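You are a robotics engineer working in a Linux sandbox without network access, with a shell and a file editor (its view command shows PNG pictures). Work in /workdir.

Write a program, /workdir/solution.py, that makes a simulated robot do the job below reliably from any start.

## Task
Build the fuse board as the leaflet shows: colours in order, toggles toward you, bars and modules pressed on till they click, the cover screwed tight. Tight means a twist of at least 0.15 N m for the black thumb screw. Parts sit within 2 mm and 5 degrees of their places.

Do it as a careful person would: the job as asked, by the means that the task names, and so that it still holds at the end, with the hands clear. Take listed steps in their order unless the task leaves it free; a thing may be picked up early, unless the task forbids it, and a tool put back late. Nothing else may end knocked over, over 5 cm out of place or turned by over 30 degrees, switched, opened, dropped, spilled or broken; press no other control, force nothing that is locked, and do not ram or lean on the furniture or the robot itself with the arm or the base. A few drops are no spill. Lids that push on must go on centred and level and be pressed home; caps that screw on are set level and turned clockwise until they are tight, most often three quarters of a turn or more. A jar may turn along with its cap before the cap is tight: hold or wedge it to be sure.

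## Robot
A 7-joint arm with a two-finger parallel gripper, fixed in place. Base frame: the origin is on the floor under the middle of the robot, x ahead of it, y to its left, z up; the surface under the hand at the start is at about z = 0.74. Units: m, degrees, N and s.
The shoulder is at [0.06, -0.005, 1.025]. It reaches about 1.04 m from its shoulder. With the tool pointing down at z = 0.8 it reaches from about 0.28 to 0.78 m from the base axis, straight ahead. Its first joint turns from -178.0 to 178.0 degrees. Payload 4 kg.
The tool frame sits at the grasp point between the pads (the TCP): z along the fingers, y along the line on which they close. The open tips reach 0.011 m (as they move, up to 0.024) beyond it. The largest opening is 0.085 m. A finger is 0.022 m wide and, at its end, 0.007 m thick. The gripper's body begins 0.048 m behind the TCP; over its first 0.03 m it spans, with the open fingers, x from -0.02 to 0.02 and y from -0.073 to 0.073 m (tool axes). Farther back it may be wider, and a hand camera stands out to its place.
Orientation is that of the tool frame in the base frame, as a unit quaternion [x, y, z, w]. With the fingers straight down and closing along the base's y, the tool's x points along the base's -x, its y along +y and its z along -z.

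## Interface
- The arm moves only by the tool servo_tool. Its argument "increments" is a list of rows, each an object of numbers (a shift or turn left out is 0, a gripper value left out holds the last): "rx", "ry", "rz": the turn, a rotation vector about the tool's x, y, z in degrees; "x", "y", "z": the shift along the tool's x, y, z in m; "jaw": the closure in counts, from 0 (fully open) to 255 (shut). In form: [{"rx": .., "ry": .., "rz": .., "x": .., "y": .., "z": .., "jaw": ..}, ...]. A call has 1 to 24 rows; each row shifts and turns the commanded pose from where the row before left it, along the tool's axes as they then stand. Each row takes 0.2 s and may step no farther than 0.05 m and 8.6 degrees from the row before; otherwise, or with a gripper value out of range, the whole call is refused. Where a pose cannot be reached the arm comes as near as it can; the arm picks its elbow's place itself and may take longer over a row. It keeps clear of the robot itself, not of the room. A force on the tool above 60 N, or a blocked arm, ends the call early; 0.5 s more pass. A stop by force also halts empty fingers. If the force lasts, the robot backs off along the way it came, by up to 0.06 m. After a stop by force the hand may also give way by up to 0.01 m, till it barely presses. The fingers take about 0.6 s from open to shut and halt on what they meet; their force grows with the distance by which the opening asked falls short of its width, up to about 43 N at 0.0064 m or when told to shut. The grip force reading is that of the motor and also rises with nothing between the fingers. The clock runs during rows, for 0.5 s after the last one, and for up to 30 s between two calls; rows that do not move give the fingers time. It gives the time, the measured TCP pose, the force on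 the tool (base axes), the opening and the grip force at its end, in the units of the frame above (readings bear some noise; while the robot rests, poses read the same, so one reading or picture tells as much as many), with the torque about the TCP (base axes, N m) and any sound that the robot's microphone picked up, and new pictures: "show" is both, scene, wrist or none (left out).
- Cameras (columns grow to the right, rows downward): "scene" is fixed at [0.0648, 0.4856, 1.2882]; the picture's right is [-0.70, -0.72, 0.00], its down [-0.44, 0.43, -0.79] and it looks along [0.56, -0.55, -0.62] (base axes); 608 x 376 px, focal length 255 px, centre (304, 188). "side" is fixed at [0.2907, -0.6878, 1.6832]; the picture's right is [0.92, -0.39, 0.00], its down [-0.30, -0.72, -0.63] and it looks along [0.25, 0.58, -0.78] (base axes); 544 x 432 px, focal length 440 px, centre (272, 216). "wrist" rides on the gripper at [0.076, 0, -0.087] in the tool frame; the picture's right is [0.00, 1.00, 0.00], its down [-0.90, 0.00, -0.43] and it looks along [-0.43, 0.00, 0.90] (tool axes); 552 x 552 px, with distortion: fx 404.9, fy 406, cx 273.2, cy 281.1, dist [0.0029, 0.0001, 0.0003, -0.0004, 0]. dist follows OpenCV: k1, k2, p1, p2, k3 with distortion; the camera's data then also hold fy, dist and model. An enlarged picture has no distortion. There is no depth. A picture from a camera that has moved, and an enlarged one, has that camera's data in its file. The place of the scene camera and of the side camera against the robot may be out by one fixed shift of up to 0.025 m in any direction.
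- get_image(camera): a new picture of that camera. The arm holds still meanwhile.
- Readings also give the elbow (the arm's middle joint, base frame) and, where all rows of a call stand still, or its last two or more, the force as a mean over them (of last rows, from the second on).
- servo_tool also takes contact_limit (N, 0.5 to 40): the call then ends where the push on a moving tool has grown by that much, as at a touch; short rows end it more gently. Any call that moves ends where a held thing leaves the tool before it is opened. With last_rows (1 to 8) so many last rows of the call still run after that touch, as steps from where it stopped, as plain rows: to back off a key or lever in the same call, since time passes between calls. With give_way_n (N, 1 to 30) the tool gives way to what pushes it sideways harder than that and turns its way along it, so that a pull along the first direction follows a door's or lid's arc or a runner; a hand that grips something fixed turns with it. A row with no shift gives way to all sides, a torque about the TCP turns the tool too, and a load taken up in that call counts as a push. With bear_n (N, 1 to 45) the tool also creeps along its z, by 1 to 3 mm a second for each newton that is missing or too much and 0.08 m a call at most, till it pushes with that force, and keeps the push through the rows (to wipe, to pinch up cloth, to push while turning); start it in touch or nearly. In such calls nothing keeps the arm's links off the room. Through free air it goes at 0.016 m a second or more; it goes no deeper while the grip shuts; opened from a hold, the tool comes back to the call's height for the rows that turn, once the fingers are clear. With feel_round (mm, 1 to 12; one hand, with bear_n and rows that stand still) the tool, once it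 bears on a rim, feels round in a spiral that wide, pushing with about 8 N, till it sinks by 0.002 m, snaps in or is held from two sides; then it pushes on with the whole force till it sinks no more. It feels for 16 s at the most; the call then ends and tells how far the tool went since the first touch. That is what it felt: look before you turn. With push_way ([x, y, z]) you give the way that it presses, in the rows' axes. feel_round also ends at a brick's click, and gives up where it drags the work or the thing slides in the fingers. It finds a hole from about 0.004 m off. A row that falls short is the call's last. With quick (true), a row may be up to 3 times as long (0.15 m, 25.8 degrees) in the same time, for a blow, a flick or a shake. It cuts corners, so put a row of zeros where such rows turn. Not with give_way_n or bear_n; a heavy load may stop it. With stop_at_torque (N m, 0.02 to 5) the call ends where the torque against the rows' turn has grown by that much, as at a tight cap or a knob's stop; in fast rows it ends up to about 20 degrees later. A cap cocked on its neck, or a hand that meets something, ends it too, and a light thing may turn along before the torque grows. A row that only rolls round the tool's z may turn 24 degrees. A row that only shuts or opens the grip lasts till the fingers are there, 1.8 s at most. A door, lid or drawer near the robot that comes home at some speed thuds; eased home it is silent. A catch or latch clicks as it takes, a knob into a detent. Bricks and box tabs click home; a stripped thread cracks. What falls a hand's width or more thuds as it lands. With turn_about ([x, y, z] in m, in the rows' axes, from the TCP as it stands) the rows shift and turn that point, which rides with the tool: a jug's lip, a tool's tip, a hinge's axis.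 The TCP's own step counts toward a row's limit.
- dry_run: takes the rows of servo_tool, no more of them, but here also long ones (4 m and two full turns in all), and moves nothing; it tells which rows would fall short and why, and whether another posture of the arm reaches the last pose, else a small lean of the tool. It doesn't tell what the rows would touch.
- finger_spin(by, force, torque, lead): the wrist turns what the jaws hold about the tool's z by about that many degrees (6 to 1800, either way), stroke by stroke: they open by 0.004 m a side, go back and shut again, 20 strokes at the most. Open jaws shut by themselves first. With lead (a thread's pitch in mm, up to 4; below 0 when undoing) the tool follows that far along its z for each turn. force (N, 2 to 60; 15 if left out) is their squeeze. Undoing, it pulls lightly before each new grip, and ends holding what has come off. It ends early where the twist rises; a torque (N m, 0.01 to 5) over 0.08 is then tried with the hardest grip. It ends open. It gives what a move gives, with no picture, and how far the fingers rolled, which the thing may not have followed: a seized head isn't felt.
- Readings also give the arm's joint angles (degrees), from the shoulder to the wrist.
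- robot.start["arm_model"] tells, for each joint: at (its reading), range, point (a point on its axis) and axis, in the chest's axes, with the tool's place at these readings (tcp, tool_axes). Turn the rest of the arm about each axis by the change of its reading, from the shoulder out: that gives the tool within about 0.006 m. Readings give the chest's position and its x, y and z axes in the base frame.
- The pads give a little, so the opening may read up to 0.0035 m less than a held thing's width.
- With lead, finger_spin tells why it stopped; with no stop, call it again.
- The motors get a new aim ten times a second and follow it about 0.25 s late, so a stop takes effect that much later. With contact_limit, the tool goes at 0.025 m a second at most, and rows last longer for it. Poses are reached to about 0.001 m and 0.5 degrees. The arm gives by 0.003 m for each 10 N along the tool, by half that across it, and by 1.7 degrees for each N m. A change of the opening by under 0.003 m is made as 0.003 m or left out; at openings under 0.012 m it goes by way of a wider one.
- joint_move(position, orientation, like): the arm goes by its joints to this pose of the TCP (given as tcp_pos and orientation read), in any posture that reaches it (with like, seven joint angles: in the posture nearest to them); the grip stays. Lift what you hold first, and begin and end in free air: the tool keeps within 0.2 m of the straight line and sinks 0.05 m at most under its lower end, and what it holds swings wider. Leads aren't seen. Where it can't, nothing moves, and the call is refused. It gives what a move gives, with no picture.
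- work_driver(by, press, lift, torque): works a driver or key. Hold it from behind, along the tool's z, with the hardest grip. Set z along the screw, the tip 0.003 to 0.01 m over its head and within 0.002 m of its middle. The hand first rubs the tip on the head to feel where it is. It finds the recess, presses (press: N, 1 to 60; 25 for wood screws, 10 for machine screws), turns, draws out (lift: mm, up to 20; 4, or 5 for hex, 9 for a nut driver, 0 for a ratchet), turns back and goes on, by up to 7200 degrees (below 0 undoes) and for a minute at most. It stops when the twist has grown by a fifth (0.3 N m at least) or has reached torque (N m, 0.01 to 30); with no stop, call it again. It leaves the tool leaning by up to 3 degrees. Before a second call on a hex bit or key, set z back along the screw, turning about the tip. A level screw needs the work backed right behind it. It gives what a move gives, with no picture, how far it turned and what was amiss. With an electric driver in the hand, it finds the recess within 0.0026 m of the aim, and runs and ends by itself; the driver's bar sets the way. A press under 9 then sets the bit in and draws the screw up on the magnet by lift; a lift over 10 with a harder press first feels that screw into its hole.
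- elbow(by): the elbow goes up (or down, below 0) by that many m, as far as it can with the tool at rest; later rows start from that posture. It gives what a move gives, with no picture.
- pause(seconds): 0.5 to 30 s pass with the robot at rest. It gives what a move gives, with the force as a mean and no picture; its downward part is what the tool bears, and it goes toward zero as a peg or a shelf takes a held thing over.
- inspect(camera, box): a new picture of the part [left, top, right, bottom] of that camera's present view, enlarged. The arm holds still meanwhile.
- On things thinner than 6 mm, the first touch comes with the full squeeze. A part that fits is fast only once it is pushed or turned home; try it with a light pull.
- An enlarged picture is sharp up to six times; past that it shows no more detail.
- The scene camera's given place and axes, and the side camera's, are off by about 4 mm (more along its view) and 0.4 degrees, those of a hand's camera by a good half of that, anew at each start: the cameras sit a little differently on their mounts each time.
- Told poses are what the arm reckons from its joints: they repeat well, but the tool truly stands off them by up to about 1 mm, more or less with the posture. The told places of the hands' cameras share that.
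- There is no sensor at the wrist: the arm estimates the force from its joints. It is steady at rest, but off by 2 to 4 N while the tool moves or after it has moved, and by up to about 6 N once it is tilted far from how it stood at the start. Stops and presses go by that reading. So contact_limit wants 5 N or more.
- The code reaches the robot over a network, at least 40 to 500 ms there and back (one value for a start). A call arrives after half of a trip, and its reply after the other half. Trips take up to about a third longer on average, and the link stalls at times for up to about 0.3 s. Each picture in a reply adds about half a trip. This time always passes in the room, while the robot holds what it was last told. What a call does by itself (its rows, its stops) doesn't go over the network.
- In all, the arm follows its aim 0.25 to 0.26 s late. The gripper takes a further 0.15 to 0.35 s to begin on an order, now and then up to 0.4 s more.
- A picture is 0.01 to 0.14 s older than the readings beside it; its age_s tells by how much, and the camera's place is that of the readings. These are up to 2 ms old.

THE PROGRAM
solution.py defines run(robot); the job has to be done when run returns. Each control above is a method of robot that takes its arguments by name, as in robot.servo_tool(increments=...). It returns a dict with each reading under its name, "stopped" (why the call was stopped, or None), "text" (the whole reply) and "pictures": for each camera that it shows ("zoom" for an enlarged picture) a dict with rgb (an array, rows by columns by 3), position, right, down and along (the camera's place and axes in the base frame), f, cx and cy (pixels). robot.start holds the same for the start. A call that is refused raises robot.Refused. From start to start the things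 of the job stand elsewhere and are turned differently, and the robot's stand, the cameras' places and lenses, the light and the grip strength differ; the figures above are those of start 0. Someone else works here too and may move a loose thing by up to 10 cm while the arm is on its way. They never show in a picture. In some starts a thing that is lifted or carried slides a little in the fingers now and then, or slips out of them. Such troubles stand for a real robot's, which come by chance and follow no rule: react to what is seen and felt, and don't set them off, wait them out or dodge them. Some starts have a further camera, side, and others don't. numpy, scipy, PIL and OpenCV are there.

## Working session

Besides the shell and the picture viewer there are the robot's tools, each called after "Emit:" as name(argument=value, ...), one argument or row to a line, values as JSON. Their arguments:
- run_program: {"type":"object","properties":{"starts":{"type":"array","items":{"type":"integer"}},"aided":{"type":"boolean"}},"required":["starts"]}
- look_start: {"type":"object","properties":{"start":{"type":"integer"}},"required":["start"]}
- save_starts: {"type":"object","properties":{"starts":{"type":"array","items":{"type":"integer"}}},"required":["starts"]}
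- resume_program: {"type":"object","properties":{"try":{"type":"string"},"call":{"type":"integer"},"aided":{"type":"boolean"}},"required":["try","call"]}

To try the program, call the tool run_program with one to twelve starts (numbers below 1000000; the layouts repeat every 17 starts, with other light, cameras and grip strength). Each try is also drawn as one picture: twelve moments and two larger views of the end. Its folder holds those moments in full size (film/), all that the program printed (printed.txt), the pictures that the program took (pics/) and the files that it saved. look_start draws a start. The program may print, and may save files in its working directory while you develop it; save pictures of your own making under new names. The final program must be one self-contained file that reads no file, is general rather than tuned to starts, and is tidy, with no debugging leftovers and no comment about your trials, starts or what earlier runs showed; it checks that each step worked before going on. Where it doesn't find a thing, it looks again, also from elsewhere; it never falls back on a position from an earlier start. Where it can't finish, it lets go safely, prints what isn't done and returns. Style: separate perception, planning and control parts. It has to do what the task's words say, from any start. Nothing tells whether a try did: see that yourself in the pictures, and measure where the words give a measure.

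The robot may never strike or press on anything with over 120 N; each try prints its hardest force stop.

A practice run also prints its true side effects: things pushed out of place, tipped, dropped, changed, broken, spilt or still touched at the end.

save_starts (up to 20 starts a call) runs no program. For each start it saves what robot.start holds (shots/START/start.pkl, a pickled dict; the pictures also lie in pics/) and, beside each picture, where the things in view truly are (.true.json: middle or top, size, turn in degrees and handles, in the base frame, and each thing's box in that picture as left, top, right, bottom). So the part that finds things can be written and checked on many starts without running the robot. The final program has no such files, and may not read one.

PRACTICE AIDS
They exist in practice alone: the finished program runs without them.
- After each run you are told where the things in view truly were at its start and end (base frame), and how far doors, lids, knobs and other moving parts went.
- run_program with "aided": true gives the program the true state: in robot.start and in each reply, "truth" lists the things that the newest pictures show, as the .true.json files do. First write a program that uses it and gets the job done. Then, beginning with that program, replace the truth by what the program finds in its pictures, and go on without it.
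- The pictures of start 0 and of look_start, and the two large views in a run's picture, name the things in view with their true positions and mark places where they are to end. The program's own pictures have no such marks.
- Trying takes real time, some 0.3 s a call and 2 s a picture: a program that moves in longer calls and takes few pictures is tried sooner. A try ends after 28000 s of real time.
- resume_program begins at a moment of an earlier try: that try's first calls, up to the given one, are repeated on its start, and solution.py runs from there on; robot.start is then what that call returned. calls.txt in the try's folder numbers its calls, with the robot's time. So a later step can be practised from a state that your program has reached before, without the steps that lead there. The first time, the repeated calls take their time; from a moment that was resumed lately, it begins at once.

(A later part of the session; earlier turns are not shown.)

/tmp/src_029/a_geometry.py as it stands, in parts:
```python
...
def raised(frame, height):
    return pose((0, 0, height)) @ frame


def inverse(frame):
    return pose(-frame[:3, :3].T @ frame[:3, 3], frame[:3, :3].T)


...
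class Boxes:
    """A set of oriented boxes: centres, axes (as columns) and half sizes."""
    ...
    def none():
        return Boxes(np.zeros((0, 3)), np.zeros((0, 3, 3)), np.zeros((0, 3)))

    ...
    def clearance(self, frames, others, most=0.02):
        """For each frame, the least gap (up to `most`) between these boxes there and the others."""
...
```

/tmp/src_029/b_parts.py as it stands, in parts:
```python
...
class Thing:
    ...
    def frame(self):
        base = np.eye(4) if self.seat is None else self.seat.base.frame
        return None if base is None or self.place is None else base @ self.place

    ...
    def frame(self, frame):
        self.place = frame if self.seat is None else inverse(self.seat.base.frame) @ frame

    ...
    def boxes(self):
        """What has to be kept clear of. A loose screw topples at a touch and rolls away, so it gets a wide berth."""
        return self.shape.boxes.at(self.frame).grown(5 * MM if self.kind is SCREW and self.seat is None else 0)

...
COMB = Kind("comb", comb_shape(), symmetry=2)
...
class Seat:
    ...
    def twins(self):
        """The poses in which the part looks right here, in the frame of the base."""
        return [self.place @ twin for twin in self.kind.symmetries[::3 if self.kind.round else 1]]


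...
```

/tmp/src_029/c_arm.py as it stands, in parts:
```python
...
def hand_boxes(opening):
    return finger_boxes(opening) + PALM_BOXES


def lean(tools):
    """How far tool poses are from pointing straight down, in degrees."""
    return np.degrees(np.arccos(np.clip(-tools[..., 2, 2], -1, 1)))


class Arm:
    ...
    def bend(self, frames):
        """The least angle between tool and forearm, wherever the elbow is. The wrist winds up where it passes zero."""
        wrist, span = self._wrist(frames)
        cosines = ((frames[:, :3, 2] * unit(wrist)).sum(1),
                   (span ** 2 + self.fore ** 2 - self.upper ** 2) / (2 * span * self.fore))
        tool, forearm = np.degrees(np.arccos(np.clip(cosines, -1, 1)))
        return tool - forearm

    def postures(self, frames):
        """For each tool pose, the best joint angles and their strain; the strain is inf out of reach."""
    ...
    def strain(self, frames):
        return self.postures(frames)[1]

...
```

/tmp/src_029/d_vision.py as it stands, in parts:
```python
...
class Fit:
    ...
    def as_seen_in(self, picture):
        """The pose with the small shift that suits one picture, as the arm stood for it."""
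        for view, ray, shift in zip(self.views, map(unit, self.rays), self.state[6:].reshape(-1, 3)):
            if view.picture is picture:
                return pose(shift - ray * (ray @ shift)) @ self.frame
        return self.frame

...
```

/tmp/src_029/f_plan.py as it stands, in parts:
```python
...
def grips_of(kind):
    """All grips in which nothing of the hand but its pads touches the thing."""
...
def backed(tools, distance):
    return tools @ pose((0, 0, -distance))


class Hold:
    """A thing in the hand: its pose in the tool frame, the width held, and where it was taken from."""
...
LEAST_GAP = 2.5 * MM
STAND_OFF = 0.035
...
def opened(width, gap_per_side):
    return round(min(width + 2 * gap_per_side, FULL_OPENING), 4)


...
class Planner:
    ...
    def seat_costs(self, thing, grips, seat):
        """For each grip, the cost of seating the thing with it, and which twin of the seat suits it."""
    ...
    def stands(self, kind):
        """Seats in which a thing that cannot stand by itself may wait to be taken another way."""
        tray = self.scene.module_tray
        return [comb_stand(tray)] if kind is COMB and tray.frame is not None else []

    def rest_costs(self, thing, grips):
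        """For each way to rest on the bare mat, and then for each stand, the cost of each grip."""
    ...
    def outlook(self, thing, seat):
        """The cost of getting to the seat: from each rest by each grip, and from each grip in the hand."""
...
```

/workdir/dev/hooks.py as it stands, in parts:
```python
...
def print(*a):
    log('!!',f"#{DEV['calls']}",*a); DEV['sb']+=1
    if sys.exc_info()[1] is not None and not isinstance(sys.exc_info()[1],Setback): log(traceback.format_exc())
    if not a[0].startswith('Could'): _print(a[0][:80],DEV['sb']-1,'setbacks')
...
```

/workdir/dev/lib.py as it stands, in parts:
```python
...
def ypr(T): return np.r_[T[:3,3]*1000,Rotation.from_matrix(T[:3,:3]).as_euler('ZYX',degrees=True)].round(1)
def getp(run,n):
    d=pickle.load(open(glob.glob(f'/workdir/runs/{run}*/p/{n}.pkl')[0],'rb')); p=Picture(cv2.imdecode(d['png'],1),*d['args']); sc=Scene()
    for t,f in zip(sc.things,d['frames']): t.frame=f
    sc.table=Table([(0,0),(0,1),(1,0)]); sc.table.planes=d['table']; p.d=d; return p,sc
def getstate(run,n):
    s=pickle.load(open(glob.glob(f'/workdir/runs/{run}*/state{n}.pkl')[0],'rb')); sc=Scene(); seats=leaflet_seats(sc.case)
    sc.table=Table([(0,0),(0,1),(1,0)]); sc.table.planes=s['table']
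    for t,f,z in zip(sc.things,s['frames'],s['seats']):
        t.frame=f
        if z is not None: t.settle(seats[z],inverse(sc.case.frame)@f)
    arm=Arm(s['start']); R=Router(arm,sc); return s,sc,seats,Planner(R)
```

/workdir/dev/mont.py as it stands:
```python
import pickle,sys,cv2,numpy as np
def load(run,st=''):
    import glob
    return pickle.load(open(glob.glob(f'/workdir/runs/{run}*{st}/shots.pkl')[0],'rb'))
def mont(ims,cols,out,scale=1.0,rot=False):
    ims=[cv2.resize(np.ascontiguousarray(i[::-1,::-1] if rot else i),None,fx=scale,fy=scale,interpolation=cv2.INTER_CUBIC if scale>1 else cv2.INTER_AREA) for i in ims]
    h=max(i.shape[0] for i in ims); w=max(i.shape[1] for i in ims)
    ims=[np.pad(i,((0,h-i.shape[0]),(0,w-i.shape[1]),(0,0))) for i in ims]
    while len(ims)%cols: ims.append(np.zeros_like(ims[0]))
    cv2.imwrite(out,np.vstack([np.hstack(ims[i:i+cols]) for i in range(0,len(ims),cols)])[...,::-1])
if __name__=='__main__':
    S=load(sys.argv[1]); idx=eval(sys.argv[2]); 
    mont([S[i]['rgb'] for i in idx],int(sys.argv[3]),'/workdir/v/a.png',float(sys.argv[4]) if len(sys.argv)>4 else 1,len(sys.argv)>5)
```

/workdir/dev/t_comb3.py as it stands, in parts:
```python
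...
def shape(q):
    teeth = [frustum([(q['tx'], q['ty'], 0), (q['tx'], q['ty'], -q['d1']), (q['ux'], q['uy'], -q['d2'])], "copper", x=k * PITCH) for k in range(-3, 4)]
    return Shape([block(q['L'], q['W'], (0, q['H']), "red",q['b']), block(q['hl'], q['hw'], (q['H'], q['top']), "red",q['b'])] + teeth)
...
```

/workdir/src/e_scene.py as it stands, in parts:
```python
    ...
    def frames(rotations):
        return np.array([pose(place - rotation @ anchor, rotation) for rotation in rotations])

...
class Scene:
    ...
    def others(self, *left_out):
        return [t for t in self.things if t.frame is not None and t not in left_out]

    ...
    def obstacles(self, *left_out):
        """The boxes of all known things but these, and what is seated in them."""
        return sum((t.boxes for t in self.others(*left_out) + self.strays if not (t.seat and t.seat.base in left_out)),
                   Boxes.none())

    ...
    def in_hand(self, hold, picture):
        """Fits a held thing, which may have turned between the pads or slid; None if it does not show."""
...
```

```bash
cd /workdir && cat > dev/t_x.py <<'EOF'
exec(open('/workdir/dev/lib.py').read())
for run,n,pic_n in (('029_start147',728,760),('029_start158',662,718)):
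    s,sc,seats,pl=getstate(run,n); p,sc2=getp(run,pic_n)
    for t,u in zip(sc.things,sc2.things):
        if t.seat is None: t.frame=u.frame
    print(run,'tray',ypr(sc.module_tray.frame),[(t.kind.name,ypr(t.frame)) for t in sc.loose()])
    seat=[x for x in seats if x.kind is COMB][0]; comb=sc.comb
    k,fr,w=p.d['hold']; hold=Hold(comb,fr,w); f=sc.in_hand(hold,p); planned=Hold(comb,fr,w); hold.frame=inverse(p.tool)@f.as_seen_in(p)
    from_rest,from_hand=pl.outlook(comb,seat); print('from_rest',from_rest.min(1))
    G=grips_of(COMB); st=pl.stands(COMB)[0]
    print('stand',ypr(st.frame))
    for name,h in (('planned',planned),('actual',hold)):
        print(name,ypr(inverse(h.frame)),pl.rest_costs(comb,h.grip)[:,0],pl.seat_costs(comb,h.grip,seat)[0])
        for tw in st.twins():
            tool=st.base.frame@tw@inverse(h.frame)
            print('   lean',lean(tool).round(1),'strain',pl.arm.strain(tool),[(t.kind.name,round(1000*min(hand_boxes(o).clearance([tool,backed(tool,.012),backed(tool,STAND_OFF)],t.boxes).min() for o in(w,opened(w,LEAST_GAP))),1)) for t in sc.others(comb) if hand_boxes(w).clearance(tool,t.boxes)[0]<0.015])
    c=pl.seat_costs(comb,G,st)[0]; print('stand grips',np.isfinite(c).sum(),[(ypr(G.frames[i])[1:].tolist(),round(c[i],1)) for i in np.argsort(c+G.costs+pl.rest_costs(comb,G)[:2].min(0))[:8]])
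    loose = sum((part.boxes for part in sc.loose(comb)), Boxes.none())
    print('way in',COMB.shape.boxes.clearance([raised(st.frame,h) for h in np.linspace(0,.037,8)],loose).min())
EOF
python dev/t_x.py
```

```text
029_start147 tray [654.8 242.5 739.3 -89.9  -0.    0. ] [('comb', array([ 442.3,  194.3,  774.8, -159.9,    0.1,   90.2])), ('thumb screw', array([ 547.6,  355.3,  762.2, -120.9,    1.1,    1.7])), ('thumb screw', array([557.7, 102.4, 760.3, -25.1,   6. ,  -6.7]))]
from_rest [18.24 18.47   inf]
stand [568.7 298.3 757.3 -89.9  -0.    0. ]
planned [  0.   17.3  34.1  90.   30.  180. ] [4.33  inf  inf] [11.53]
   lean 30.0 strain [inf] [('module tray', np.float64(11.8)), ('thumb screw', np.float64(13.8))]
   lean 30.0 strain [1.32] [('module tray', np.float64(11.8)), ('thumb screw', np.float64(-3.0))]
actual [  -0.    18.6   33.4   89.9   31.2 -180. ] [3.77  inf  inf] [inf]
   lean 31.2 strain [inf] [('module tray', np.float64(11.6))]
   lean 31.2 strain [1.63] [('module tray', np.float64(11.6)), ('thumb screw', np.float64(-3.0))]
stand grips 0 [([26.0, 4.7, 90.0, -45.0, 0.0], np.float64(inf)), ([26.0, 4.7, -90.0, 45.0, 0.0], np.float64(inf)), ([24.9, 5.8, 90.0, -45.0, 0.0], np.float64(inf)), ([24.9, 5.8, -90.0, 45.0, 0.0], np.float64(inf)), ([23.5, 7.2, 90.0, -45.0, 0.0], np.float64(inf)), ([23.5, 7.2, -90.0, 45.0, 0.0], np.float64(inf)), ([22.1, 8.6, 90.0, -45.0, 0.0], np.float64(inf)), ([22.1, 8.6, -90.0, 45.0, 0.0], np.float64(inf))]
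way in -0.00682608904559006
029_start158 tray [555.8 342.6 739.8 -90.1   0.    0. ] [('comb', array([ 322.2,  277.1,  775. , -140.1,   -0. ,   90.3])), ('thumb screw', array([432.8, 433.9, 753.8,  -2. ,   1.2,   6. ])), ('thumb screw', array([361.2,  80.5, 753.3, 160. ,   0.1,   0.1]))]
from_rest [10.94 11.13  1.2 ]
stand [469.9 398.7 757.8 -90.1   0.    0. ]
planned [  0.   17.9  27.7  90.   30.1 180. ] [4.    inf 1.62] [11.79]
   lean 30.1 strain [0.14] [('module tray', np.float64(6.5))]
   lean 30.1 strain [0.31] [('module tray', np.float64(6.5)), ('thumb screw', np.float64(-4.6))]
actual [  0.1  17.4  28.2  89.9  31.4 179.9] [inf inf inf] [inf]
   lean 31.3 strain [0.23] [('module tray', np.float64(6.5))]
   lean 31.4 strain [0.4] [('module tray', np.float64(6.5)), ('thumb screw', np.float64(-3.7))]
stand grips 1064 [([17.7, 27.8, 90.0, 30.0, 180.0], np.float64(1.5)), ([18.7, 29.5, 90.0, 30.0, 180.0], np.float64(1.6)), ([-18.3, 29.5, -90.0, 30.0, 180.0], np.float64(1.6)), ([-17.3, 27.8, -90.0, 30.0, 180.0], np.float64(1.5)), ([19.7, 31.2, 90.0, 30.0, 180.0], np.float64(1.8)), ([-19.3, 31.2, -90.0, 30.0, 180.0], np.float64(1.7)), ([-21.3, 26.7, -90.0, 30.0, 180.0], np.float64(1.9)), ([21.7, 26.7, 90.0, 30.0, 180.0], np.float64(1.9))]
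way in 0.013388739636240939
```

```bash
cd /workdir && cat > dev/t_x.py <<'EOF'
exec(open('/workdir/dev/lib.py').read())
for run,n,pic_n in (('029_start147',728,760),('029_start158',662,718),('029_start158',662,757)):
    s,sc,seats,pl=getstate(run,n); p,sc2=getp(run,pic_n)
    for t,u in zip(sc.things,sc2.things):
        if t.seat is None: t.frame=u.frame
    seat=[x for x in seats if x.kind is COMB][0]; comb=sc.comb
    k,fr,w=p.d['hold']; hold=Hold(comb,fr,w); f=sc.in_hand(hold,p); planned=Hold(comb,fr,w); hold.frame=inverse(p.tool)@f.as_seen_in(p)
    for st in (pl.stands(COMB)[0],seat):
      for name,h in (('planned',planned),('actual',hold)):
        print(run,name,st is seat)
        for tw in st.twins():
            tool=st.base.frame@tw@inverse(h.frame); T=np.array([tool,raised(tool,.02),backed(tool,STAND_OFF)])
            j,sn=pl.arm.postures(T); ob=pl.router.obstacles(comb); wide=opened(w,LEAST_GAP)
            print('   strain',sn,'bend',pl.arm.bend(T),j[0].round(),'room',[round(float(1000*hand_boxes(o).clearance(q,ob,.008)[0]),1) for o,q in ((w,tool),(wide,tool),(wide,backed(tool,.012)),(wide,backed(tool,STAND_OFF)),(w,raised(tool,.015)),(w,raised(tool,.03)))])
EOF
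python dev/t_x.py
```

```text
029_start147 planned False
   strain [inf inf inf] bend [119.79 121.27 122.06] [-156.  -87.   83.    0.   84.  120.  -28.] room [8.0, 8.0, 8.0, 8.0, 8.0, 8.0]
   strain [1.32 0.92 0.88] bend [ 9.06 11.68 12.  ] [ 42.  44.   0. 105.  69.  21.  75.] room [-0.8, -3.0, 1.2, 8.0, 3.7, 8.0]
029_start147 actual False
   strain [inf inf inf] bend [120.57 122.04 122.8 ] [ 24.  88.  -0.   0. -14. 121. -28.] room [8.0, 8.0, 8.0, 8.0, 8.0, 8.0]
   strain [1.63 1.18 1.14] bend [ 7.3   9.9  10.19] [ 42.  44.   0. 106.  74.  21.  69.] room [-0.8, -3.0, 1.2, 8.0, 3.7, 8.0]
029_start147 planned True
   strain [0. 0. 0.] bend [84.83 87.24 91.12] [-8. 51. -0. 73.  4. 85.  7.] room [-11.8, -10.7, -9.1, 4.0, -5.9, 2.1]
   strain [8.53 6.37 6.15] bend [-12.68  -7.42  -5.85] [  -2.   25.   23.  141. -123.   24.  -39.] room [6.2, 6.4, 8.0, 8.0, 8.0, 8.0]
029_start147 actual True
   strain [0. 0. 0.] bend [86.61 88.99 92.98] [-8. 53. -0. 72.  4. 87.  7.] room [-11.9, -11.1, -9.4, 3.8, -7.1, 1.5]
   strain [ inf 7.61  inf] bend [-15.62 -10.23  -8.77] [  -3.   25.   23.  142. -127.   26.  -34.] room [7.1, 7.4, 8.0, 8.0, 8.0, 8.0]
029_start158 planned False
   strain [0.14 0.16 1.07] bend [ 99.1  101.01 108.72] [ 35.  75.  -0.  30. -17. 100. -34.] room [6.5, 7.0, 8.0, 8.0, 8.0, 8.0]
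   strain [0.31 0.15 0.1 ] bend [17.22 19.63 20.65] [ 60.  46.   0. 102.  60.  30.  67.] room [-4.4, -4.6, -4.6, 8.0, 3.1, 8.0]
029_start158 actual False
   strain [0.23 0.29  inf] bend [101.43 103.33 112.67] [ 34.  76.  -0.  28. -18. 102. -34.] room [6.5, 7.0, 8.0, 8.0, 8.0, 8.0]
   strain [0.4  0.21 0.15] bend [16.19 18.57 19.59] [ 60.  46.   0. 103.  63.  30.  64.] room [-3.5, -3.7, -3.7, 8.0, 4.3, 8.0]
029_start158 planned True
   strain [0. 0. 0.] bend [88.98 91.3  95.48] [ 2. 55. -0. 66. -1. 89. -2.] room [-11.8, -12.9, -9.3, -1.3, -10.3, -2.0]
   strain [8.74 6.57 6.53] bend [-13.91  -8.96  -7.96] [-24.  31. -40. 138. 122.  27.  55.] room [5.2, 5.6, 8.0, 8.0, 6.7, 8.0]
029_start158 actual True
   strain [0. 0. 0.] bend [90.73 93.03 97.34] [ 2. 56.  0. 64. -1. 91. -2.] room [-11.9, -13.0, -9.4, -1.2, -9.3, -1.0]
   strain [ inf 7.7  7.74] bend [-16.45 -11.41 -10.56] [-24.  31. -40. 139. 126.  28.  50.] room [5.2, 5.7, 8.0, 8.0, 5.9, 8.0]
029_start158 planned False
   strain [0.11 0.13 0.91] bend [ 98.5  100.42 107.8 ] [ 35.  74.  -0.  31. -17.  99. -34.] room [6.7, 7.2, 8.0, 8.0, 8.0, 8.0]
   strain [0.29 0.13 0.08] bend [17.52 19.94 20.96] [ 59.  46.   0. 102.  59.  30.  68.] room [-3.8, -4.0, -4.0, 8.0, 3.7, 8.0]
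029_start158 actual False
   strain [0.19 0.23  inf] bend [100.5  102.4  110.99] [ 34.  76.  -0.  29. -17. 101. -34.] room [7.0, 7.4, 8.0, 8.0, 8.0, 8.0]
   strain [0.35 0.18 0.12] bend [16.8  19.19 20.22] [ 60.  46.  -0. 102.  62.  30.  66.] room [-4.2, -4.4, -4.4, 8.0, 3.5, 8.0]
029_start158 planned True
   strain [0. 0. 0.] bend [88.57 90.91 95.06] [ 2. 55. -0. 66. -1. 89. -2.] room [-11.8, -12.9, -9.3, -1.1, -9.7, -1.4]
   strain [8.38 6.25 6.2 ] bend [-13.18  -8.25  -7.22] [-24.  31. -40. 138. 121.  26.  56.] room [5.3, 5.8, 8.0, 8.0, 6.3, 8.0]
029_start158 actual True
   strain [0. 0. 0.] bend [90.15 92.46 96.73] [ 2. 56.  0. 65. -1. 90. -2.] room [-11.9, -12.8, -9.4, -0.8, -10.0, -1.7]
   strain [ inf 7.23 7.24] bend [-15.43 -10.41  -9.49] [-24.  31. -40. 139. 125.  28.  52.] room [5.6, 6.1, 8.0, 8.0, 6.6, 8.0]
```

```bash
cd /workdir; wc -l src/*; cat src/f_plan.py
```

```text
   304 src/a_geometry.py
   272 src/b_parts.py
   124 src/c_arm.py
   468 src/d_vision.py
   373 src/e_scene.py
   473 src/f_plan.py
   191 src/g_control.py
   623 src/h_job.py
  2828 total


# ======================================================================================
# Planning: how things can be held
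# ======================================================================================

def pinches(kind):
    """Pairs of opposite faces to hold a thing by: the axis across them, their box in mm, and a cost."""
    half = kind.shape.corners[:, 0].max() / MM
    if kind in MODULES:
        return [(1, (half, 22.5, (42, 68)), 0), (0, (half, 22.5, (6, 68)), 0),
                (2, (half, (22.5, 39), (0, 42)), 0.6), (2, (half, (-39, -22.5), (0, 42)), 0.6)]
    if kind in BARS:
        return [(1, (20, 7, (1, 14)), 0), (1, (20, 3.65, (15, 21.6)), 0.3), (2, (16, 3, (0, 23.2)), 0.3),
                (0, (38.5, 3.65, (15, 21.6)), 0.3), (0, (42, 6.5, (0.5, 14.5)), 0.8)]
    return {BLANK: [(1, (half, 22.5, (42, 68)), 0), (0, (half, 22.5, (6, 68)), 0), (1, (half, 27, (6, 42)), 0.2),
                    (2, (half, 17, (6, 70)), 0.4)],
            ENTRY: [(0, (15, 7, (0, 25.7)), 0), (1, (15, 7, (0, 25.7)), 0), (2, (15, 7, (0, 25.7)), 0.2)],
            COMB: [(0, (15, 4.8, (7, 20)), 0), (1, (15, 4.8, (0, 20)), 0)],
            SCREW: [(0, (12.7, 4, (5.8, 15.7)), 0)],
            COVER: [(1, (40, (18, 32), (36.6, 52.6)), 0), (1, (50, (-84, -45.3), (14, 36.6)), 0.5)],
            CASE: [(1, (30, (RAIL_Y - 17.5, RAIL_Y + 17.5), (22, 30.5)), 0)]}[kind]


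def rests(kind):
    """The turns in which a thing stays put on the mat."""
    upright, on_faces, on_sides = [np.eye(3)], [turn(X, 90), turn(X, -90)], [turn(Y, 90), turn(Y, -90)]
    if kind in MODULES or kind is BLANK:
        return upright + on_sides
    if kind is ENTRY:
        return upright + on_faces + on_sides
    if kind is SCREW:
        return upright + [turn(X, 66), turn(X, 90)]
    return upright if kind in (COVER, CASE) else on_faces


class Grips:
    """Ways to hold a thing: tool poses in the thing's frame, the widths held, and how poor each is."""

    def __init__(self, frames, widths, costs):
        self.frames, self.widths, self.costs = np.asarray(frames), np.asarray(widths), np.asarray(costs)

    def __len__(self):
        return len(self.costs)

    def __getitem__(self, chosen):
        chosen = np.atleast_1d(chosen)
        return Grips(self.frames[chosen], self.widths[chosen], self.costs[chosen])


def pinch_grips(kind, axis, box, cost):
    """The grips on one pair of faces, from all round and at several depths."""
    ranges = np.array([(-r, r) if np.isscalar(r) else r for r in box], float) * MM
    width, across = ranges[axis, 1] - ranges[axis, 0], np.eye(3)[axis]
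    ticks = [[low / 2 + high / 2] if k == axis else np.arange(low + MM / 2, high, MM)
             for k, (low, high) in enumerate(ranges)]
    face = np.stack(np.meshgrid(*ticks), -1).reshape(-1, 3)
    centre, weight = face.mean(0), kind.shape.filling.mean(0)
    heavy = kind in (CASE, COVER)
    rows = []
    for angle in range(0, 360, 15):
        ahead = turn(across, angle) @ np.eye(3)[axis - 1]
        side = np.cross(across, ahead)
        depths, offsets = (face - centre) @ ahead, (face - centre) @ side
        for offset in np.array((0, 2.5, -2.5, 5, -5, 8, -8, 12, -12, 17, -17)) * MM:
            beside = abs(offsets - offset) < PAD_HALF_WIDTH
            if not beside.any():
                continue
            for tip in depths[beside].min() + np.array((4.5, 6, 8, 10, 12.5, 15.5, 19, 23, 28)) * MM:
                held = beside & (depths < tip)
                area = held.sum()
                if area < 14 or tip > depths[beside].max() + 6 * MM:
                    continue
                lever = weight - face[held].mean(0)
                lever = abs(lever @ side) * (4 if heavy else 1) + 0.3 * abs(lever @ ahead)
                poor = (cost + 3 * math.exp(-area / 40) + math.exp(-area / 200) + lever / 0.04
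                        + 0.6 * (offsets[held].mean() - offset) ** 2 / PAD_HALF_WIDTH ** 2)
                point = centre + offset * side + (tip - tip_reach(width)) * ahead
                rows += [(pose(point, np.c_[s * side, s * across, ahead]), round(width, 4), poor) for s in SIDES]
    return Grips(*zip(*rows))


@functools.lru_cache(maxsize=None)
def grips_of(kind):
    """All grips in which nothing of the hand but its pads touches the thing."""
    rows = []
    for pinch in pinches(kind):
        grips = pinch_grips(kind, *pinch)
        width = grips.widths[0]
        room = hand_boxes(width + 1.2 * MM).clearance(grips.frames, kind.shape.boxes, 2 * MM)
        grips = grips[room > 0.5 * MM]
        if kind.round:
            grips = grips[grips.costs < grips.costs.min() + 0.9]
        for twin in kind.symmetries[:12:2] if kind.round else [np.eye(4)]:
            rows += zip(twin @ grips.frames, grips.widths, grips.costs)
    return Grips(*zip(*rows))


# ======================================================================================
# Planning: routes through free air
# ======================================================================================

ARM_AXIS = np.array((0.06, 0.0, 0.0))
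CAMERA_AWAY = np.diag([1.0, -1, -1])
TABLE_BOX = Boxes(np.array([(0.6, 0, TABLE_Z - 0.1)]), np.eye(3)[None], np.array([(1, 1.5, 0.1)]))
CRUISE_Z = TABLE_Z + 0.115


def polar(tool):
    """A tool pose as bearing, radius, height, lean and roll; the roll's seam is where the wrist's is."""
    place = tool[:3, 3] - ARM_AXIS
    bearing = math.atan2(place[1], place[0])
    rotation = turn(Z, -math.degrees(bearing)) @ tool[:3, :3]
    swing = unit(np.cross(-Z, rotation[:, 2])) * math.radians(lean(tool))
    roll = CAMERA_AWAY @ Rotation.from_rotvec(-swing).as_matrix() @ rotation
    return np.r_[bearing, math.hypot(*place[:2]), place[2], swing[:2], math.atan2(roll[1, 0], roll[0, 0])]


def unpolar(values):
    values = np.atleast_2d(values)
    bearing = Rotation.from_rotvec(values[:, :1] * Z).as_matrix()
    tools = np.tile(np.eye(4), (len(values), 1, 1))
    tools[:, :3, :3] = (bearing @ Rotation.from_rotvec(np.c_[values[:, 3:5], np.zeros(len(values))]).as_matrix()
                        @ CAMERA_AWAY @ Rotation.from_rotvec(values[:, 5:] * Z).as_matrix())
    tools[:, :3, 3] = bearing[:, :, 0] * values[:, 1:2] + values[:, 2:3] * Z + ARM_AXIS
    return tools


def sweep(start, goal, shift, angle, eased=False):
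    """Tool poses from one to the other, round the arm's axis, in steps of about this size at most."""
    first, change = polar(start), polar(goal) - polar(start)
    length = np.linalg.norm(change[:3] * (max(first[1], first[1] + change[1]), 1, 1))
    turning = math.degrees(np.linalg.norm(change[3:5]) + abs(change[5] - change[0]) + 0.3 * abs(change[0]))
    count = max(1, math.ceil(max(length / shift, turning / angle)))
    steps = np.r_[0.35, 0.7, np.ones(count - 1), 0.6, 0.25] if eased else np.ones(count)
    return unpolar(first + np.outer(np.cumsum(steps) / steps.sum(), change))


def backed(tools, distance):
    return tools @ pose((0, 0, -distance))


class Hold:
    """A thing in the hand: its pose in the tool frame, the width held, and where it was taken from."""

    def __init__(self, thing, frame, width):
        self.thing, self.frame, self.width, self.origin = thing, frame, width, thing.frame

    @property
    def grip(self):
        return Grips([inverse(self.frame)], [self.width], [0.0])

    @property
    def boxes(self):
        return self.thing.shape.boxes.at(self.frame)

    @property
    def pivot(self):
        """The middle of what lies between the pads."""
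        points = carry(self.frame, self.thing.shape.filling)
        points = points[(abs(points[:, 0]) < PAD_HALF_WIDTH) & (points[:, 2] < tip_reach(self.width))]
        return points.mean(0) * (1, 0, 1) if len(points) else tip_reach(self.width) * Z


def laden_boxes(opening, hold):
    return hand_boxes(round(opening, 3)) + (hold.boxes if hold else Boxes.none())


class Router:
    """Finds ways on which the hand, and what it holds, keeps clear of all known things."""

    def __init__(self, arm, scene):
        self.arm, self.scene = arm, scene

    def obstacles(self, *left_out):
        return self.scene.obstacles(*left_out) + TABLE_BOX

    def via(self, tool, height, radius):
        """The pose above a tool pose, drawn in to a radius and as far as the arm's reach asks."""
        values = np.tile(polar(tool), (12, 1))
        values[:, 2] = max(height, tool[2, 3])
        values[:, 1] = min(radius, values[0, 1]) - 0.012 * np.arange(12)
        tools = unpolar(values)
        return tools[np.isfinite(self.arm.strain(tools)).argmax()]

    def route(self, start, goal, opening, hold=None, low=False):
        """The corners of a clear way, or None. Long ways keep above all things, unless `low`."""
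        boxes = laden_boxes(opening, hold)
        obstacles = self.obstacles(hold and hold.thing)
        ends = boxes.clearance([start, goal], obstacles)
        least_bend = min(6, *self.arm.bend(np.array([start, goal]))) - 3
        far = np.linalg.norm(start[:2, 3] - goal[:2, 3]) > 0.1 and not low
        hanging = max(tool[2, 3] - boxes.at(tool).lowest() for tool in (start, goal))
        base = max(start[2, 3], goal[2, 3], CRUISE_Z + hanging if far else 0)
        direct = [[goal]] if not far or min(start[2, 3], goal[2, 3]) > CRUISE_Z + hanging else []
        detours = ([self.via(tool, base + lift, drawn_in)
                    for tool, drawn_in in ((start, 1), (start, radius), (goal, radius), (goal, 1))] + [goal]
                   for lift in (0, 0.015, 0.03, 0.05, 0.08, 0.12, 0.17) for radius in (1, 0.55, 0.44, 0.38, 0.32))
        for way in itertools.chain(direct, detours):
            corners = [start]
            for corner in way:
                if not np.allclose(corner, corners[-1], atol=3e-4):
                    corners.append(corner)
            if len(corners) == 1:
                return [goal]
            tools = np.concatenate([sweep(a, b, 0.008, 3) for a, b in zip(corners, corners[1:])])
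            offsets = tools[:, None] - np.array([start, goal])
            aside = (np.linalg.norm(offsets[..., :2, 3], axis=2)
                     + 0.07 * np.linalg.norm(offsets[..., :3, :3], axis=(2, 3)))
            wanted = np.minimum((ends - 1.5 * MM + 0.1 * aside).min(1), 0.012)
            under_way = np.linalg.norm(offsets[..., :3, 3], axis=2).min(1) > 0.03
            if (boxes.clearance(tools, obstacles) >= wanted).all() and self._in_reach(tools[under_way], least_bend):
                return corners[1:]
        return None

    def _in_reach(self, tools, least_bend):
        if not len(tools):
            return True
        return self.arm.bend(tools).min() > least_bend and np.isfinite(self.arm.strain(tools[::3])).mean() > 0.8

    def viewpoints(self, thing, mount, hold, start, count, before=()):
        """Tool poses from which the camera sees a thing well, from sides that differ."""
        middle, distance = thing.middle, 0.165 + 0.8 * thing.shape.radius
        tools, sides = [], []
        for slant, azimuth in [(0, 0)] + list(itertools.product((18, 33, 48), range(0, 360, 30))):
            side = turn(Z, azimuth) @ turn(Y, slant) @ Z
            swing = turn(turn(Z, azimuth) @ Y, slant) @ turn(Z, heading(middle))
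            for roll in (0, 45, -45, 90, -90, 125, -125):
                camera = pose(middle + distance * side, swing @ turn(Z, roll) @ np.c_[-Y, -X, -Z] @ turn(X, -7))
                tools.append(camera @ inverse(mount))
                sides.append(side)
        tools, sides = np.array(tools), np.array(sides)
        costs = self.arm.strain(tools) + (lean(tools) / 60) ** 2
        usable = np.isfinite(costs) & (lean(tools) < 68)
        tools, sides, costs = tools[usable], sides[usable], costs[usable]
        room = laden_boxes(FULL_OPENING, hold).clearance(tools, self.obstacles(hold and hold.thing), 0.03)
        costs[room < 0.022] = np.inf
        probes = carry(thing.frame, thing.shape.filling[:40])
        for side in np.unique(sides, axis=0):
            costs[(sides == side).all(1)] += 4 * self.scene.hidden(middle + distance * side, probes, thing).mean()
        chosen, taken = [], [unit(eye - middle) for eye in before]
        values = np.array([polar(tool) for tool in tools]).reshape(-1, 6)
        while len(chosen) < count and np.isfinite(costs).any():
            travel = abs(values - polar(chosen[-1] if chosen else start)) @ (0.5, 1, 1, 0.15, 0.15, 0.35)
            alike = sum(np.exp(-(np.degrees(np.arccos(np.clip(sides @ side, -1, 1))) / 38) ** 2) for side in taken)
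            k = (costs + travel + 3 * alike + 0.8 * (sides[:, 2] > 0.9)).argmin()
            chosen.append(tools[k])
            taken.append(sides[k])
            costs[k] = np.inf
        return chosen


# ======================================================================================
# Planning: from where a thing lies to its seat, by way of the mat if it has to be turned
# ======================================================================================

REGRASP_COST = 2.5
MOST_LEAN = 63
LEAST_GAP = 2.5 * MM
STAND_OFF = 0.035
KNOB_CLEAR = KNOB_WIDTH + 7 * MM
ASKEW = (0, 6, -6, 12, -12, 20, -20, 35, -35, 60, -60, 90, -90)


def opened(width, gap_per_side):
    return round(min(width + 2 * gap_per_side, FULL_OPENING), 4)


def crowding(room):
    """The cost of passing something this closely."""
    return np.where(room > 0.4 * MM, 1.5 * np.exp(-room / (1.5 * MM)), np.inf)


class Planner:
    """Chooses grips, and places to set things down."""

    def __init__(self, router):
        self.router, self.arm, self.scene = router, router.arm, router.scene

    def hand_costs(self, frame, grips, obstacles, rise=0.03):
        """What each grip costs on a thing at this pose, where the hand comes or goes along its own
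        axis, and rises or sinks with the thing."""
        tools = frame @ grips.frames
        costs = np.where(lean(tools) < MOST_LEAN, 0.7 * (lean(tools) / 45) ** 2, np.inf)
        live = np.flatnonzero(np.isfinite(costs))
        poses = tools[live], raised(tools[live], 0.02), backed(tools[live], STAND_OFF)
        costs[live] += np.max([self.arm.strain(each) for each in poses], axis=0)
        for width in np.unique(grips.widths):
            room = np.full(len(grips), 0.008)
            wide = opened(width, LEAST_GAP)
            for opening, poses in [(width, tools), (wide, tools),
                                   (wide, backed(tools, 0.012)), (wide, backed(tools, STAND_OFF)),
                                   (width, raised(tools, rise / 2)), (width, raised(tools, rise))]:
                live = np.flatnonzero(np.isfinite(costs) & (grips.widths == width) & (room > 0))
                room[live] = np.minimum(room[live], hand_boxes(opening).clearance(poses[live], obstacles, 0.008))
            costs += np.where(grips.widths == width, crowding(room), 0)
        return costs

    def seat_costs(self, thing, grips, seat):
        """For each grip, the cost of seating the thing with it, and which twin of the seat suits it."""
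        twins, obstacles = seat.base.frame @ np.array(seat.twins()), self.router.obstacles(thing)
        costs = np.array([self.hand_costs(twin, grips, obstacles) for twin in twins])
        costs += seat.upright * (lean(twins[0] @ grips.frames) / 45) ** 2
        way_in = [raised(twins[0], height) for height in np.linspace(0, seat.depth + 0.03, 8)]
        loose = sum((part.boxes for part in self.scene.loose(thing)), Boxes.none())
        return costs.min(0) + crowding(thing.shape.boxes.clearance(way_in, loose).min() - 2 * MM), costs.argmin(0)

    def stands(self, kind):
        """Seats in which a thing that cannot stand by itself may wait to be taken another way."""
        tray = self.scene.module_tray
        return [comb_stand(tray)] if kind is COMB and tray.frame is not None else []

    def rest_costs(self, thing, grips):
        """For each way to rest on the bare mat, and then for each stand, the cost of each grip."""
        rows = []
        for rotation in rests(thing.kind):
            tools = lying(thing.kind, rotation, (0.5, 0)) @ grips.frames
            room = np.zeros(len(grips))
            for width in np.unique(grips.widths):
                live = (grips.widths == width) & (lean(tools) < MOST_LEAN)
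                room[live] = np.minimum(*(hand_boxes(opening).clearance(tools[live], TABLE_BOX, 0.008)
                                          for opening in (width, opened(width, LEAST_GAP))))
            rows.append(crowding(room - 0.5 * MM) + 0.7 * (lean(tools) / 45) ** 2 + 2 * (lean(tools) > 50))
        return np.array(rows + [self.seat_costs(thing, grips, stand)[0] for stand in self.stands(thing.kind)])

    def outlook(self, thing, seat):
        """The cost of getting to the seat: from each rest by each grip, and from each grip in the hand."""
        grips = grips_of(thing.kind)
        seating, resting = self.seat_costs(thing, grips, seat)[0], self.rest_costs(thing, grips)
        from_hand = seating
        for _ in range(4):
            from_rest = grips.costs + resting + from_hand
            from_hand = np.minimum(seating, (resting + REGRASP_COST + from_rest.min(1)[:, None]).min(0))
        return from_rest, from_hand

    def choose_grip(self, thing, onward, shunned=()):
        """The grip whose own cost and `onward` cost are least, or None. Tool poses that have failed are shunned."""
        grips = grips_of(thing.kind)
        costs = grips.costs + onward
        live = np.flatnonzero(np.isfinite(costs))
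        costs[live] += self.hand_costs(thing.frame, grips[live], self.router.obstacles(thing))
        tools = thing.frame @ grips.frames
        for tool in shunned:
            alike = np.einsum("nij,ij->n", tools[:, :3, :3], tool[:3, :3]) > 2.96
            costs += 2 * (alike & (np.linalg.norm(tools[:, :3, 3] - tool[:3, 3], axis=1) < 0.03))
        return grips[costs.argmin()] if np.isfinite(costs).any() else None

    def blocker(self, thing, seat):
        """A loose part that is in the way of all routes of a thing to its seat, or None."""
        places = [thing.middle] + [stand.frame[:3, 3] for stand in self.stands(thing.kind) + [seat]]
        distances = {part: np.linalg.norm(part.middle - places, axis=1).min() for part in self.scene.loose(thing)}
        frames = {part: part.frame for part in sorted(distances, key=distances.get)[:4] if distances[part] < 0.2}
        try:
            for part in frames:
                part.frame = None
                if self.choose_grip(thing, self.outlook(thing, seat)[1]) is not None:
                    return part
        finally:
            for part, frame in frames.items():
                part.frame = frame
        return None

    def widest(self, tool, width, thing):
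        """How far the fingers may open round a thing without coming near others."""
        tools, obstacles = [backed(tool, distance) for distance in (0, 0.012, STAND_OFF)], self.router.obstacles(thing)
        openings = [opened(width, gap_mm * MM) for gap_mm in (LEAST_GAP / MM, 4, 6, 8)]
        rooms = [hand_boxes(opening).clearance(tools, obstacles, 3 * MM).min() for opening in openings]
        return max(opening for opening, room in zip(openings, rooms) if room >= rooms[0] - 0.2 * MM)

    def scoop(self, tool, thing):
        """The tool poses in which one open finger goes down beside a thing that barely fits, and pushes it along."""
        steps = [(3, 10), (1, 10), (-1, 10), (-2.5, 10), (-3, 8), (-3.5, 6), (-4, 4), (-4.5, 2), (-5, 0)]
        ways, costs = [], []
        for side in SIDES:
            tip = pose((0, side * FULL_OPENING / 2, tip_reach(FULL_OPENING)))
            ways.append([tool @ shift_mm(y=side * aside) @ tip @ turned(X, side * cant) @ inverse(tip)
                         for aside, cant in steps])
            room = hand_boxes(FULL_OPENING).clearance(ways[-1], self.router.obstacles(thing)).min()
            costs.append(min(self.arm.strain(backed(ways[-1][0], 0.025))[0], 20) + min(crowding(room), 3))
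        return ways[np.argmin(costs)]

    def fingertips_on(self, thing):
        """The tool pose in which the shut fingers stand upright on top of a thing, or None."""
        top = thing.shape.corners[:, 2].max() + tip_reach(0)
        asides, yaws = np.array(list(itertools.product(range(-6, 7, 3), range(0, 360, 30)))).T
        frames = [pose((0, aside * MM, top), turn(Z, yaw) @ CAMERA_AWAY) for aside, yaw in zip(asides, yaws)]
        touches = Grips(frames, np.zeros(len(frames)), abs(asides) / 6)
        costs = touches.costs + self.hand_costs(thing.frame, touches, self.router.obstacles(thing))
        return thing.frame @ frames[costs.argmin()] if np.isfinite(costs).any() else None

    def destination(self, hold, seat, from_rest):
        """Where to take a held thing: a seat and the pose on its base, or None and a pose on the mat."""
        thing, turns = hold.thing, rests(hold.thing.kind)
        costs = np.r_[self.rest_costs(thing, hold.grip)[:, 0] + REGRASP_COST + from_rest.min(1) + 0.5,
                      self.seat_costs(thing, hold.grip, seat)[0]]
        for k in np.argsort(costs)[:np.isfinite(costs).sum()]:
            if k >= len(turns):
                chosen = (self.stands(thing.kind) + [seat])[k - len(turns)]
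                return chosen, chosen.twins()[self.seat_costs(thing, hold.grip, chosen)[1][0]]
            frame = self.rest_place(hold, turns[k], from_rest[k])
            if frame is not None:
                return None, frame
        return None, self.any_rest(hold)

    def any_rest(self, hold, elsewhere=False):
        """A place on the mat for a held thing; at worst where it was taken from, unless it has to go elsewhere."""
        thing, turns = hold.thing, rests(hold.thing.kind)
        if thing.kind is CASE:
            free = CASE.shape.outline.clearance(levelled(thing.frame), self.scene.obstacles(thing))[0] > 2 * MM
            return levelled(thing.frame) if free else hold.origin
        if elsewhere or carry(hold.origin, thing.shape.hull)[:, 2].min() < TABLE_Z + 3 * MM:
            turns = turns + [hold.origin[:3, :3]]
        places = (self.rest_place(hold, rotation) for rotation in turns)
        return next((frame for frame in places if frame is not None), hold.origin)

    def rest_place(self, hold, rotation, onward=None):
        """A free place and heading at which to set a thing down, so that it can be taken up again.

        It should lie well away from the table's edge, and not far out of the way."""
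        kind, obstacles = hold.thing.kind, self.router.obstacles(hold.thing)
        spots = area_grid(0.04, ((0.32, 0.70), (-0.52, 0.53))).reshape(-1, 3)
        spots = spots[self.scene.table.holds(spots[:, :2], 0.6 * kind.shape.radius + 0.04)]
        post = Boxes(np.array([(0, 0, 0.06)]), np.eye(3)[None], np.array([(0.001, 0.001, 0.058)]))
        things = self.scene.obstacles(hold.thing)
        free = post.clearance([pose(spot) for spot in spots], things, 0.3) - 0.6 * kind.shape.radius
        way = sum(np.linalg.norm(spots[:, :2] - end, axis=1) for end in (hold.thing.middle[:2], (0.5, 0)))
        spot_costs = 2 * np.exp(-free / 0.04) + 6 * np.exp(-self.scene.table.inset(spots) / 0.06) + 1.2 * way
        best = np.argsort(spot_costs)[:40]
        frames = np.array([lying(kind, turn(Z, yaw) @ rotation, spots[k]) for k in best for yaw in range(0, 360, 20)])
        costs = np.repeat(spot_costs[best], 18)
        costs[kind.shape.outline.clearance(frames, things) < 0.012] = np.inf
        following = [] if onward is None else [grips_of(kind)[onward.argmin()]]
        for grip in [hold.grip] + following:
            each = Grips(frames @ grip.frames[0], np.repeat(grip.widths, len(frames)), costs)
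            turned_round = Grips(each.frames @ turned(Z, 180), each.widths, costs)
            options = [each] if grip not in following else [each, turned_round]
            costs = costs + np.min([self.hand_costs(np.eye(4), option, obstacles) for option in options], axis=0)
        return frames[costs.argmin()] if np.isfinite(costs).any() else None

    def case_place(self):
        """The pose in which the case faces the robot best within easy reach; None if it stands as well now."""
        case = self.scene.case
        spots = area_grid(0.01, ((0.42, 0.62), (-0.25, 0.15))).reshape(-1, 3)
        spots = spots[self.scene.table.holds(spots[:, :2], 0.11)]
        rotations = [turn(Z, -90 + askew) for askew in ASKEW]
        frames = np.array([pose(spot, rotation) for rotation in rotations for spot in spots])
        room = case.shape.outline.clearance(frames, self.scene.obstacles(case), 0.03)
        frames, room = np.r_[[case.frame], frames[room > 6 * MM]], np.r_[0.03, room[room > 6 * MM]]
        loose = sum(np.exp(-case.shape.outline.clearance(frames, part.shape.outline.at(part.frame), 0.12) / 0.025)
                    for part in self.scene.loose())
        askew = np.degrees(np.arccos(np.clip(frames[:, 0, 1], -1, 1)))
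        costs = (((frames[:, 0, 3] - 0.52) / 0.06) ** 2 + (frames[:, 1, 3] / 0.3) ** 2 + askew / 8
                 + 4 * np.exp(-room / 0.006) + 2 * loose)
        costs[0] += 20 * (angle_between(case.frame[:3, 2], Z) > 1.5)
        return frames[costs.argmin()] if costs.min() < costs[0] - 1.2 else None

    def stroke(self, screw, axis, height):
        """How to turn a screw that stands so high over home: the tool pose and the rolls free from it, or None.

        The hand may dip as it rolls, so it keeps well above what it passes over."""
        rolls, obstacles = np.arange(-240, 241, 4), self.router.obstacles(screw)
        tool = axis @ pose((0, 0, KNOB_TOP + height - 10 * MM + tip_reach(KNOB_WIDTH)), CAMERA_AWAY)
        tools, wrist = np.array([tool @ turned(Z, roll) for roll in rolls]), np.degrees(polar(tool)[5]) + rolls
        room = np.minimum(*(hand_boxes(KNOB_CLEAR).clearance(raised(tools, -dip), obstacles) for dip in (0, 2 * MM)))
        runs, count = ndimage.label((room > 1.2 * MM) & (abs(wrist) < 125) & np.isfinite(self.arm.strain(tools)))
        longest = max((rolls[runs == run + 1] for run in range(count)), key=len, default=None)
        return None if longest is None else (tool, longest[0], longest[-1])


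def lying(kind, rotation, spot):
    """The pose of a thing turned so, with its middle over a spot of the mat and touching it."""
    place = np.r_[spot[:2], TABLE_Z] - rotation @ kind.shape.middle * (1, 1, 0)
    return pose(place - Z * (kind.shape.hull @ rotation[2]).min(), rotation)
```

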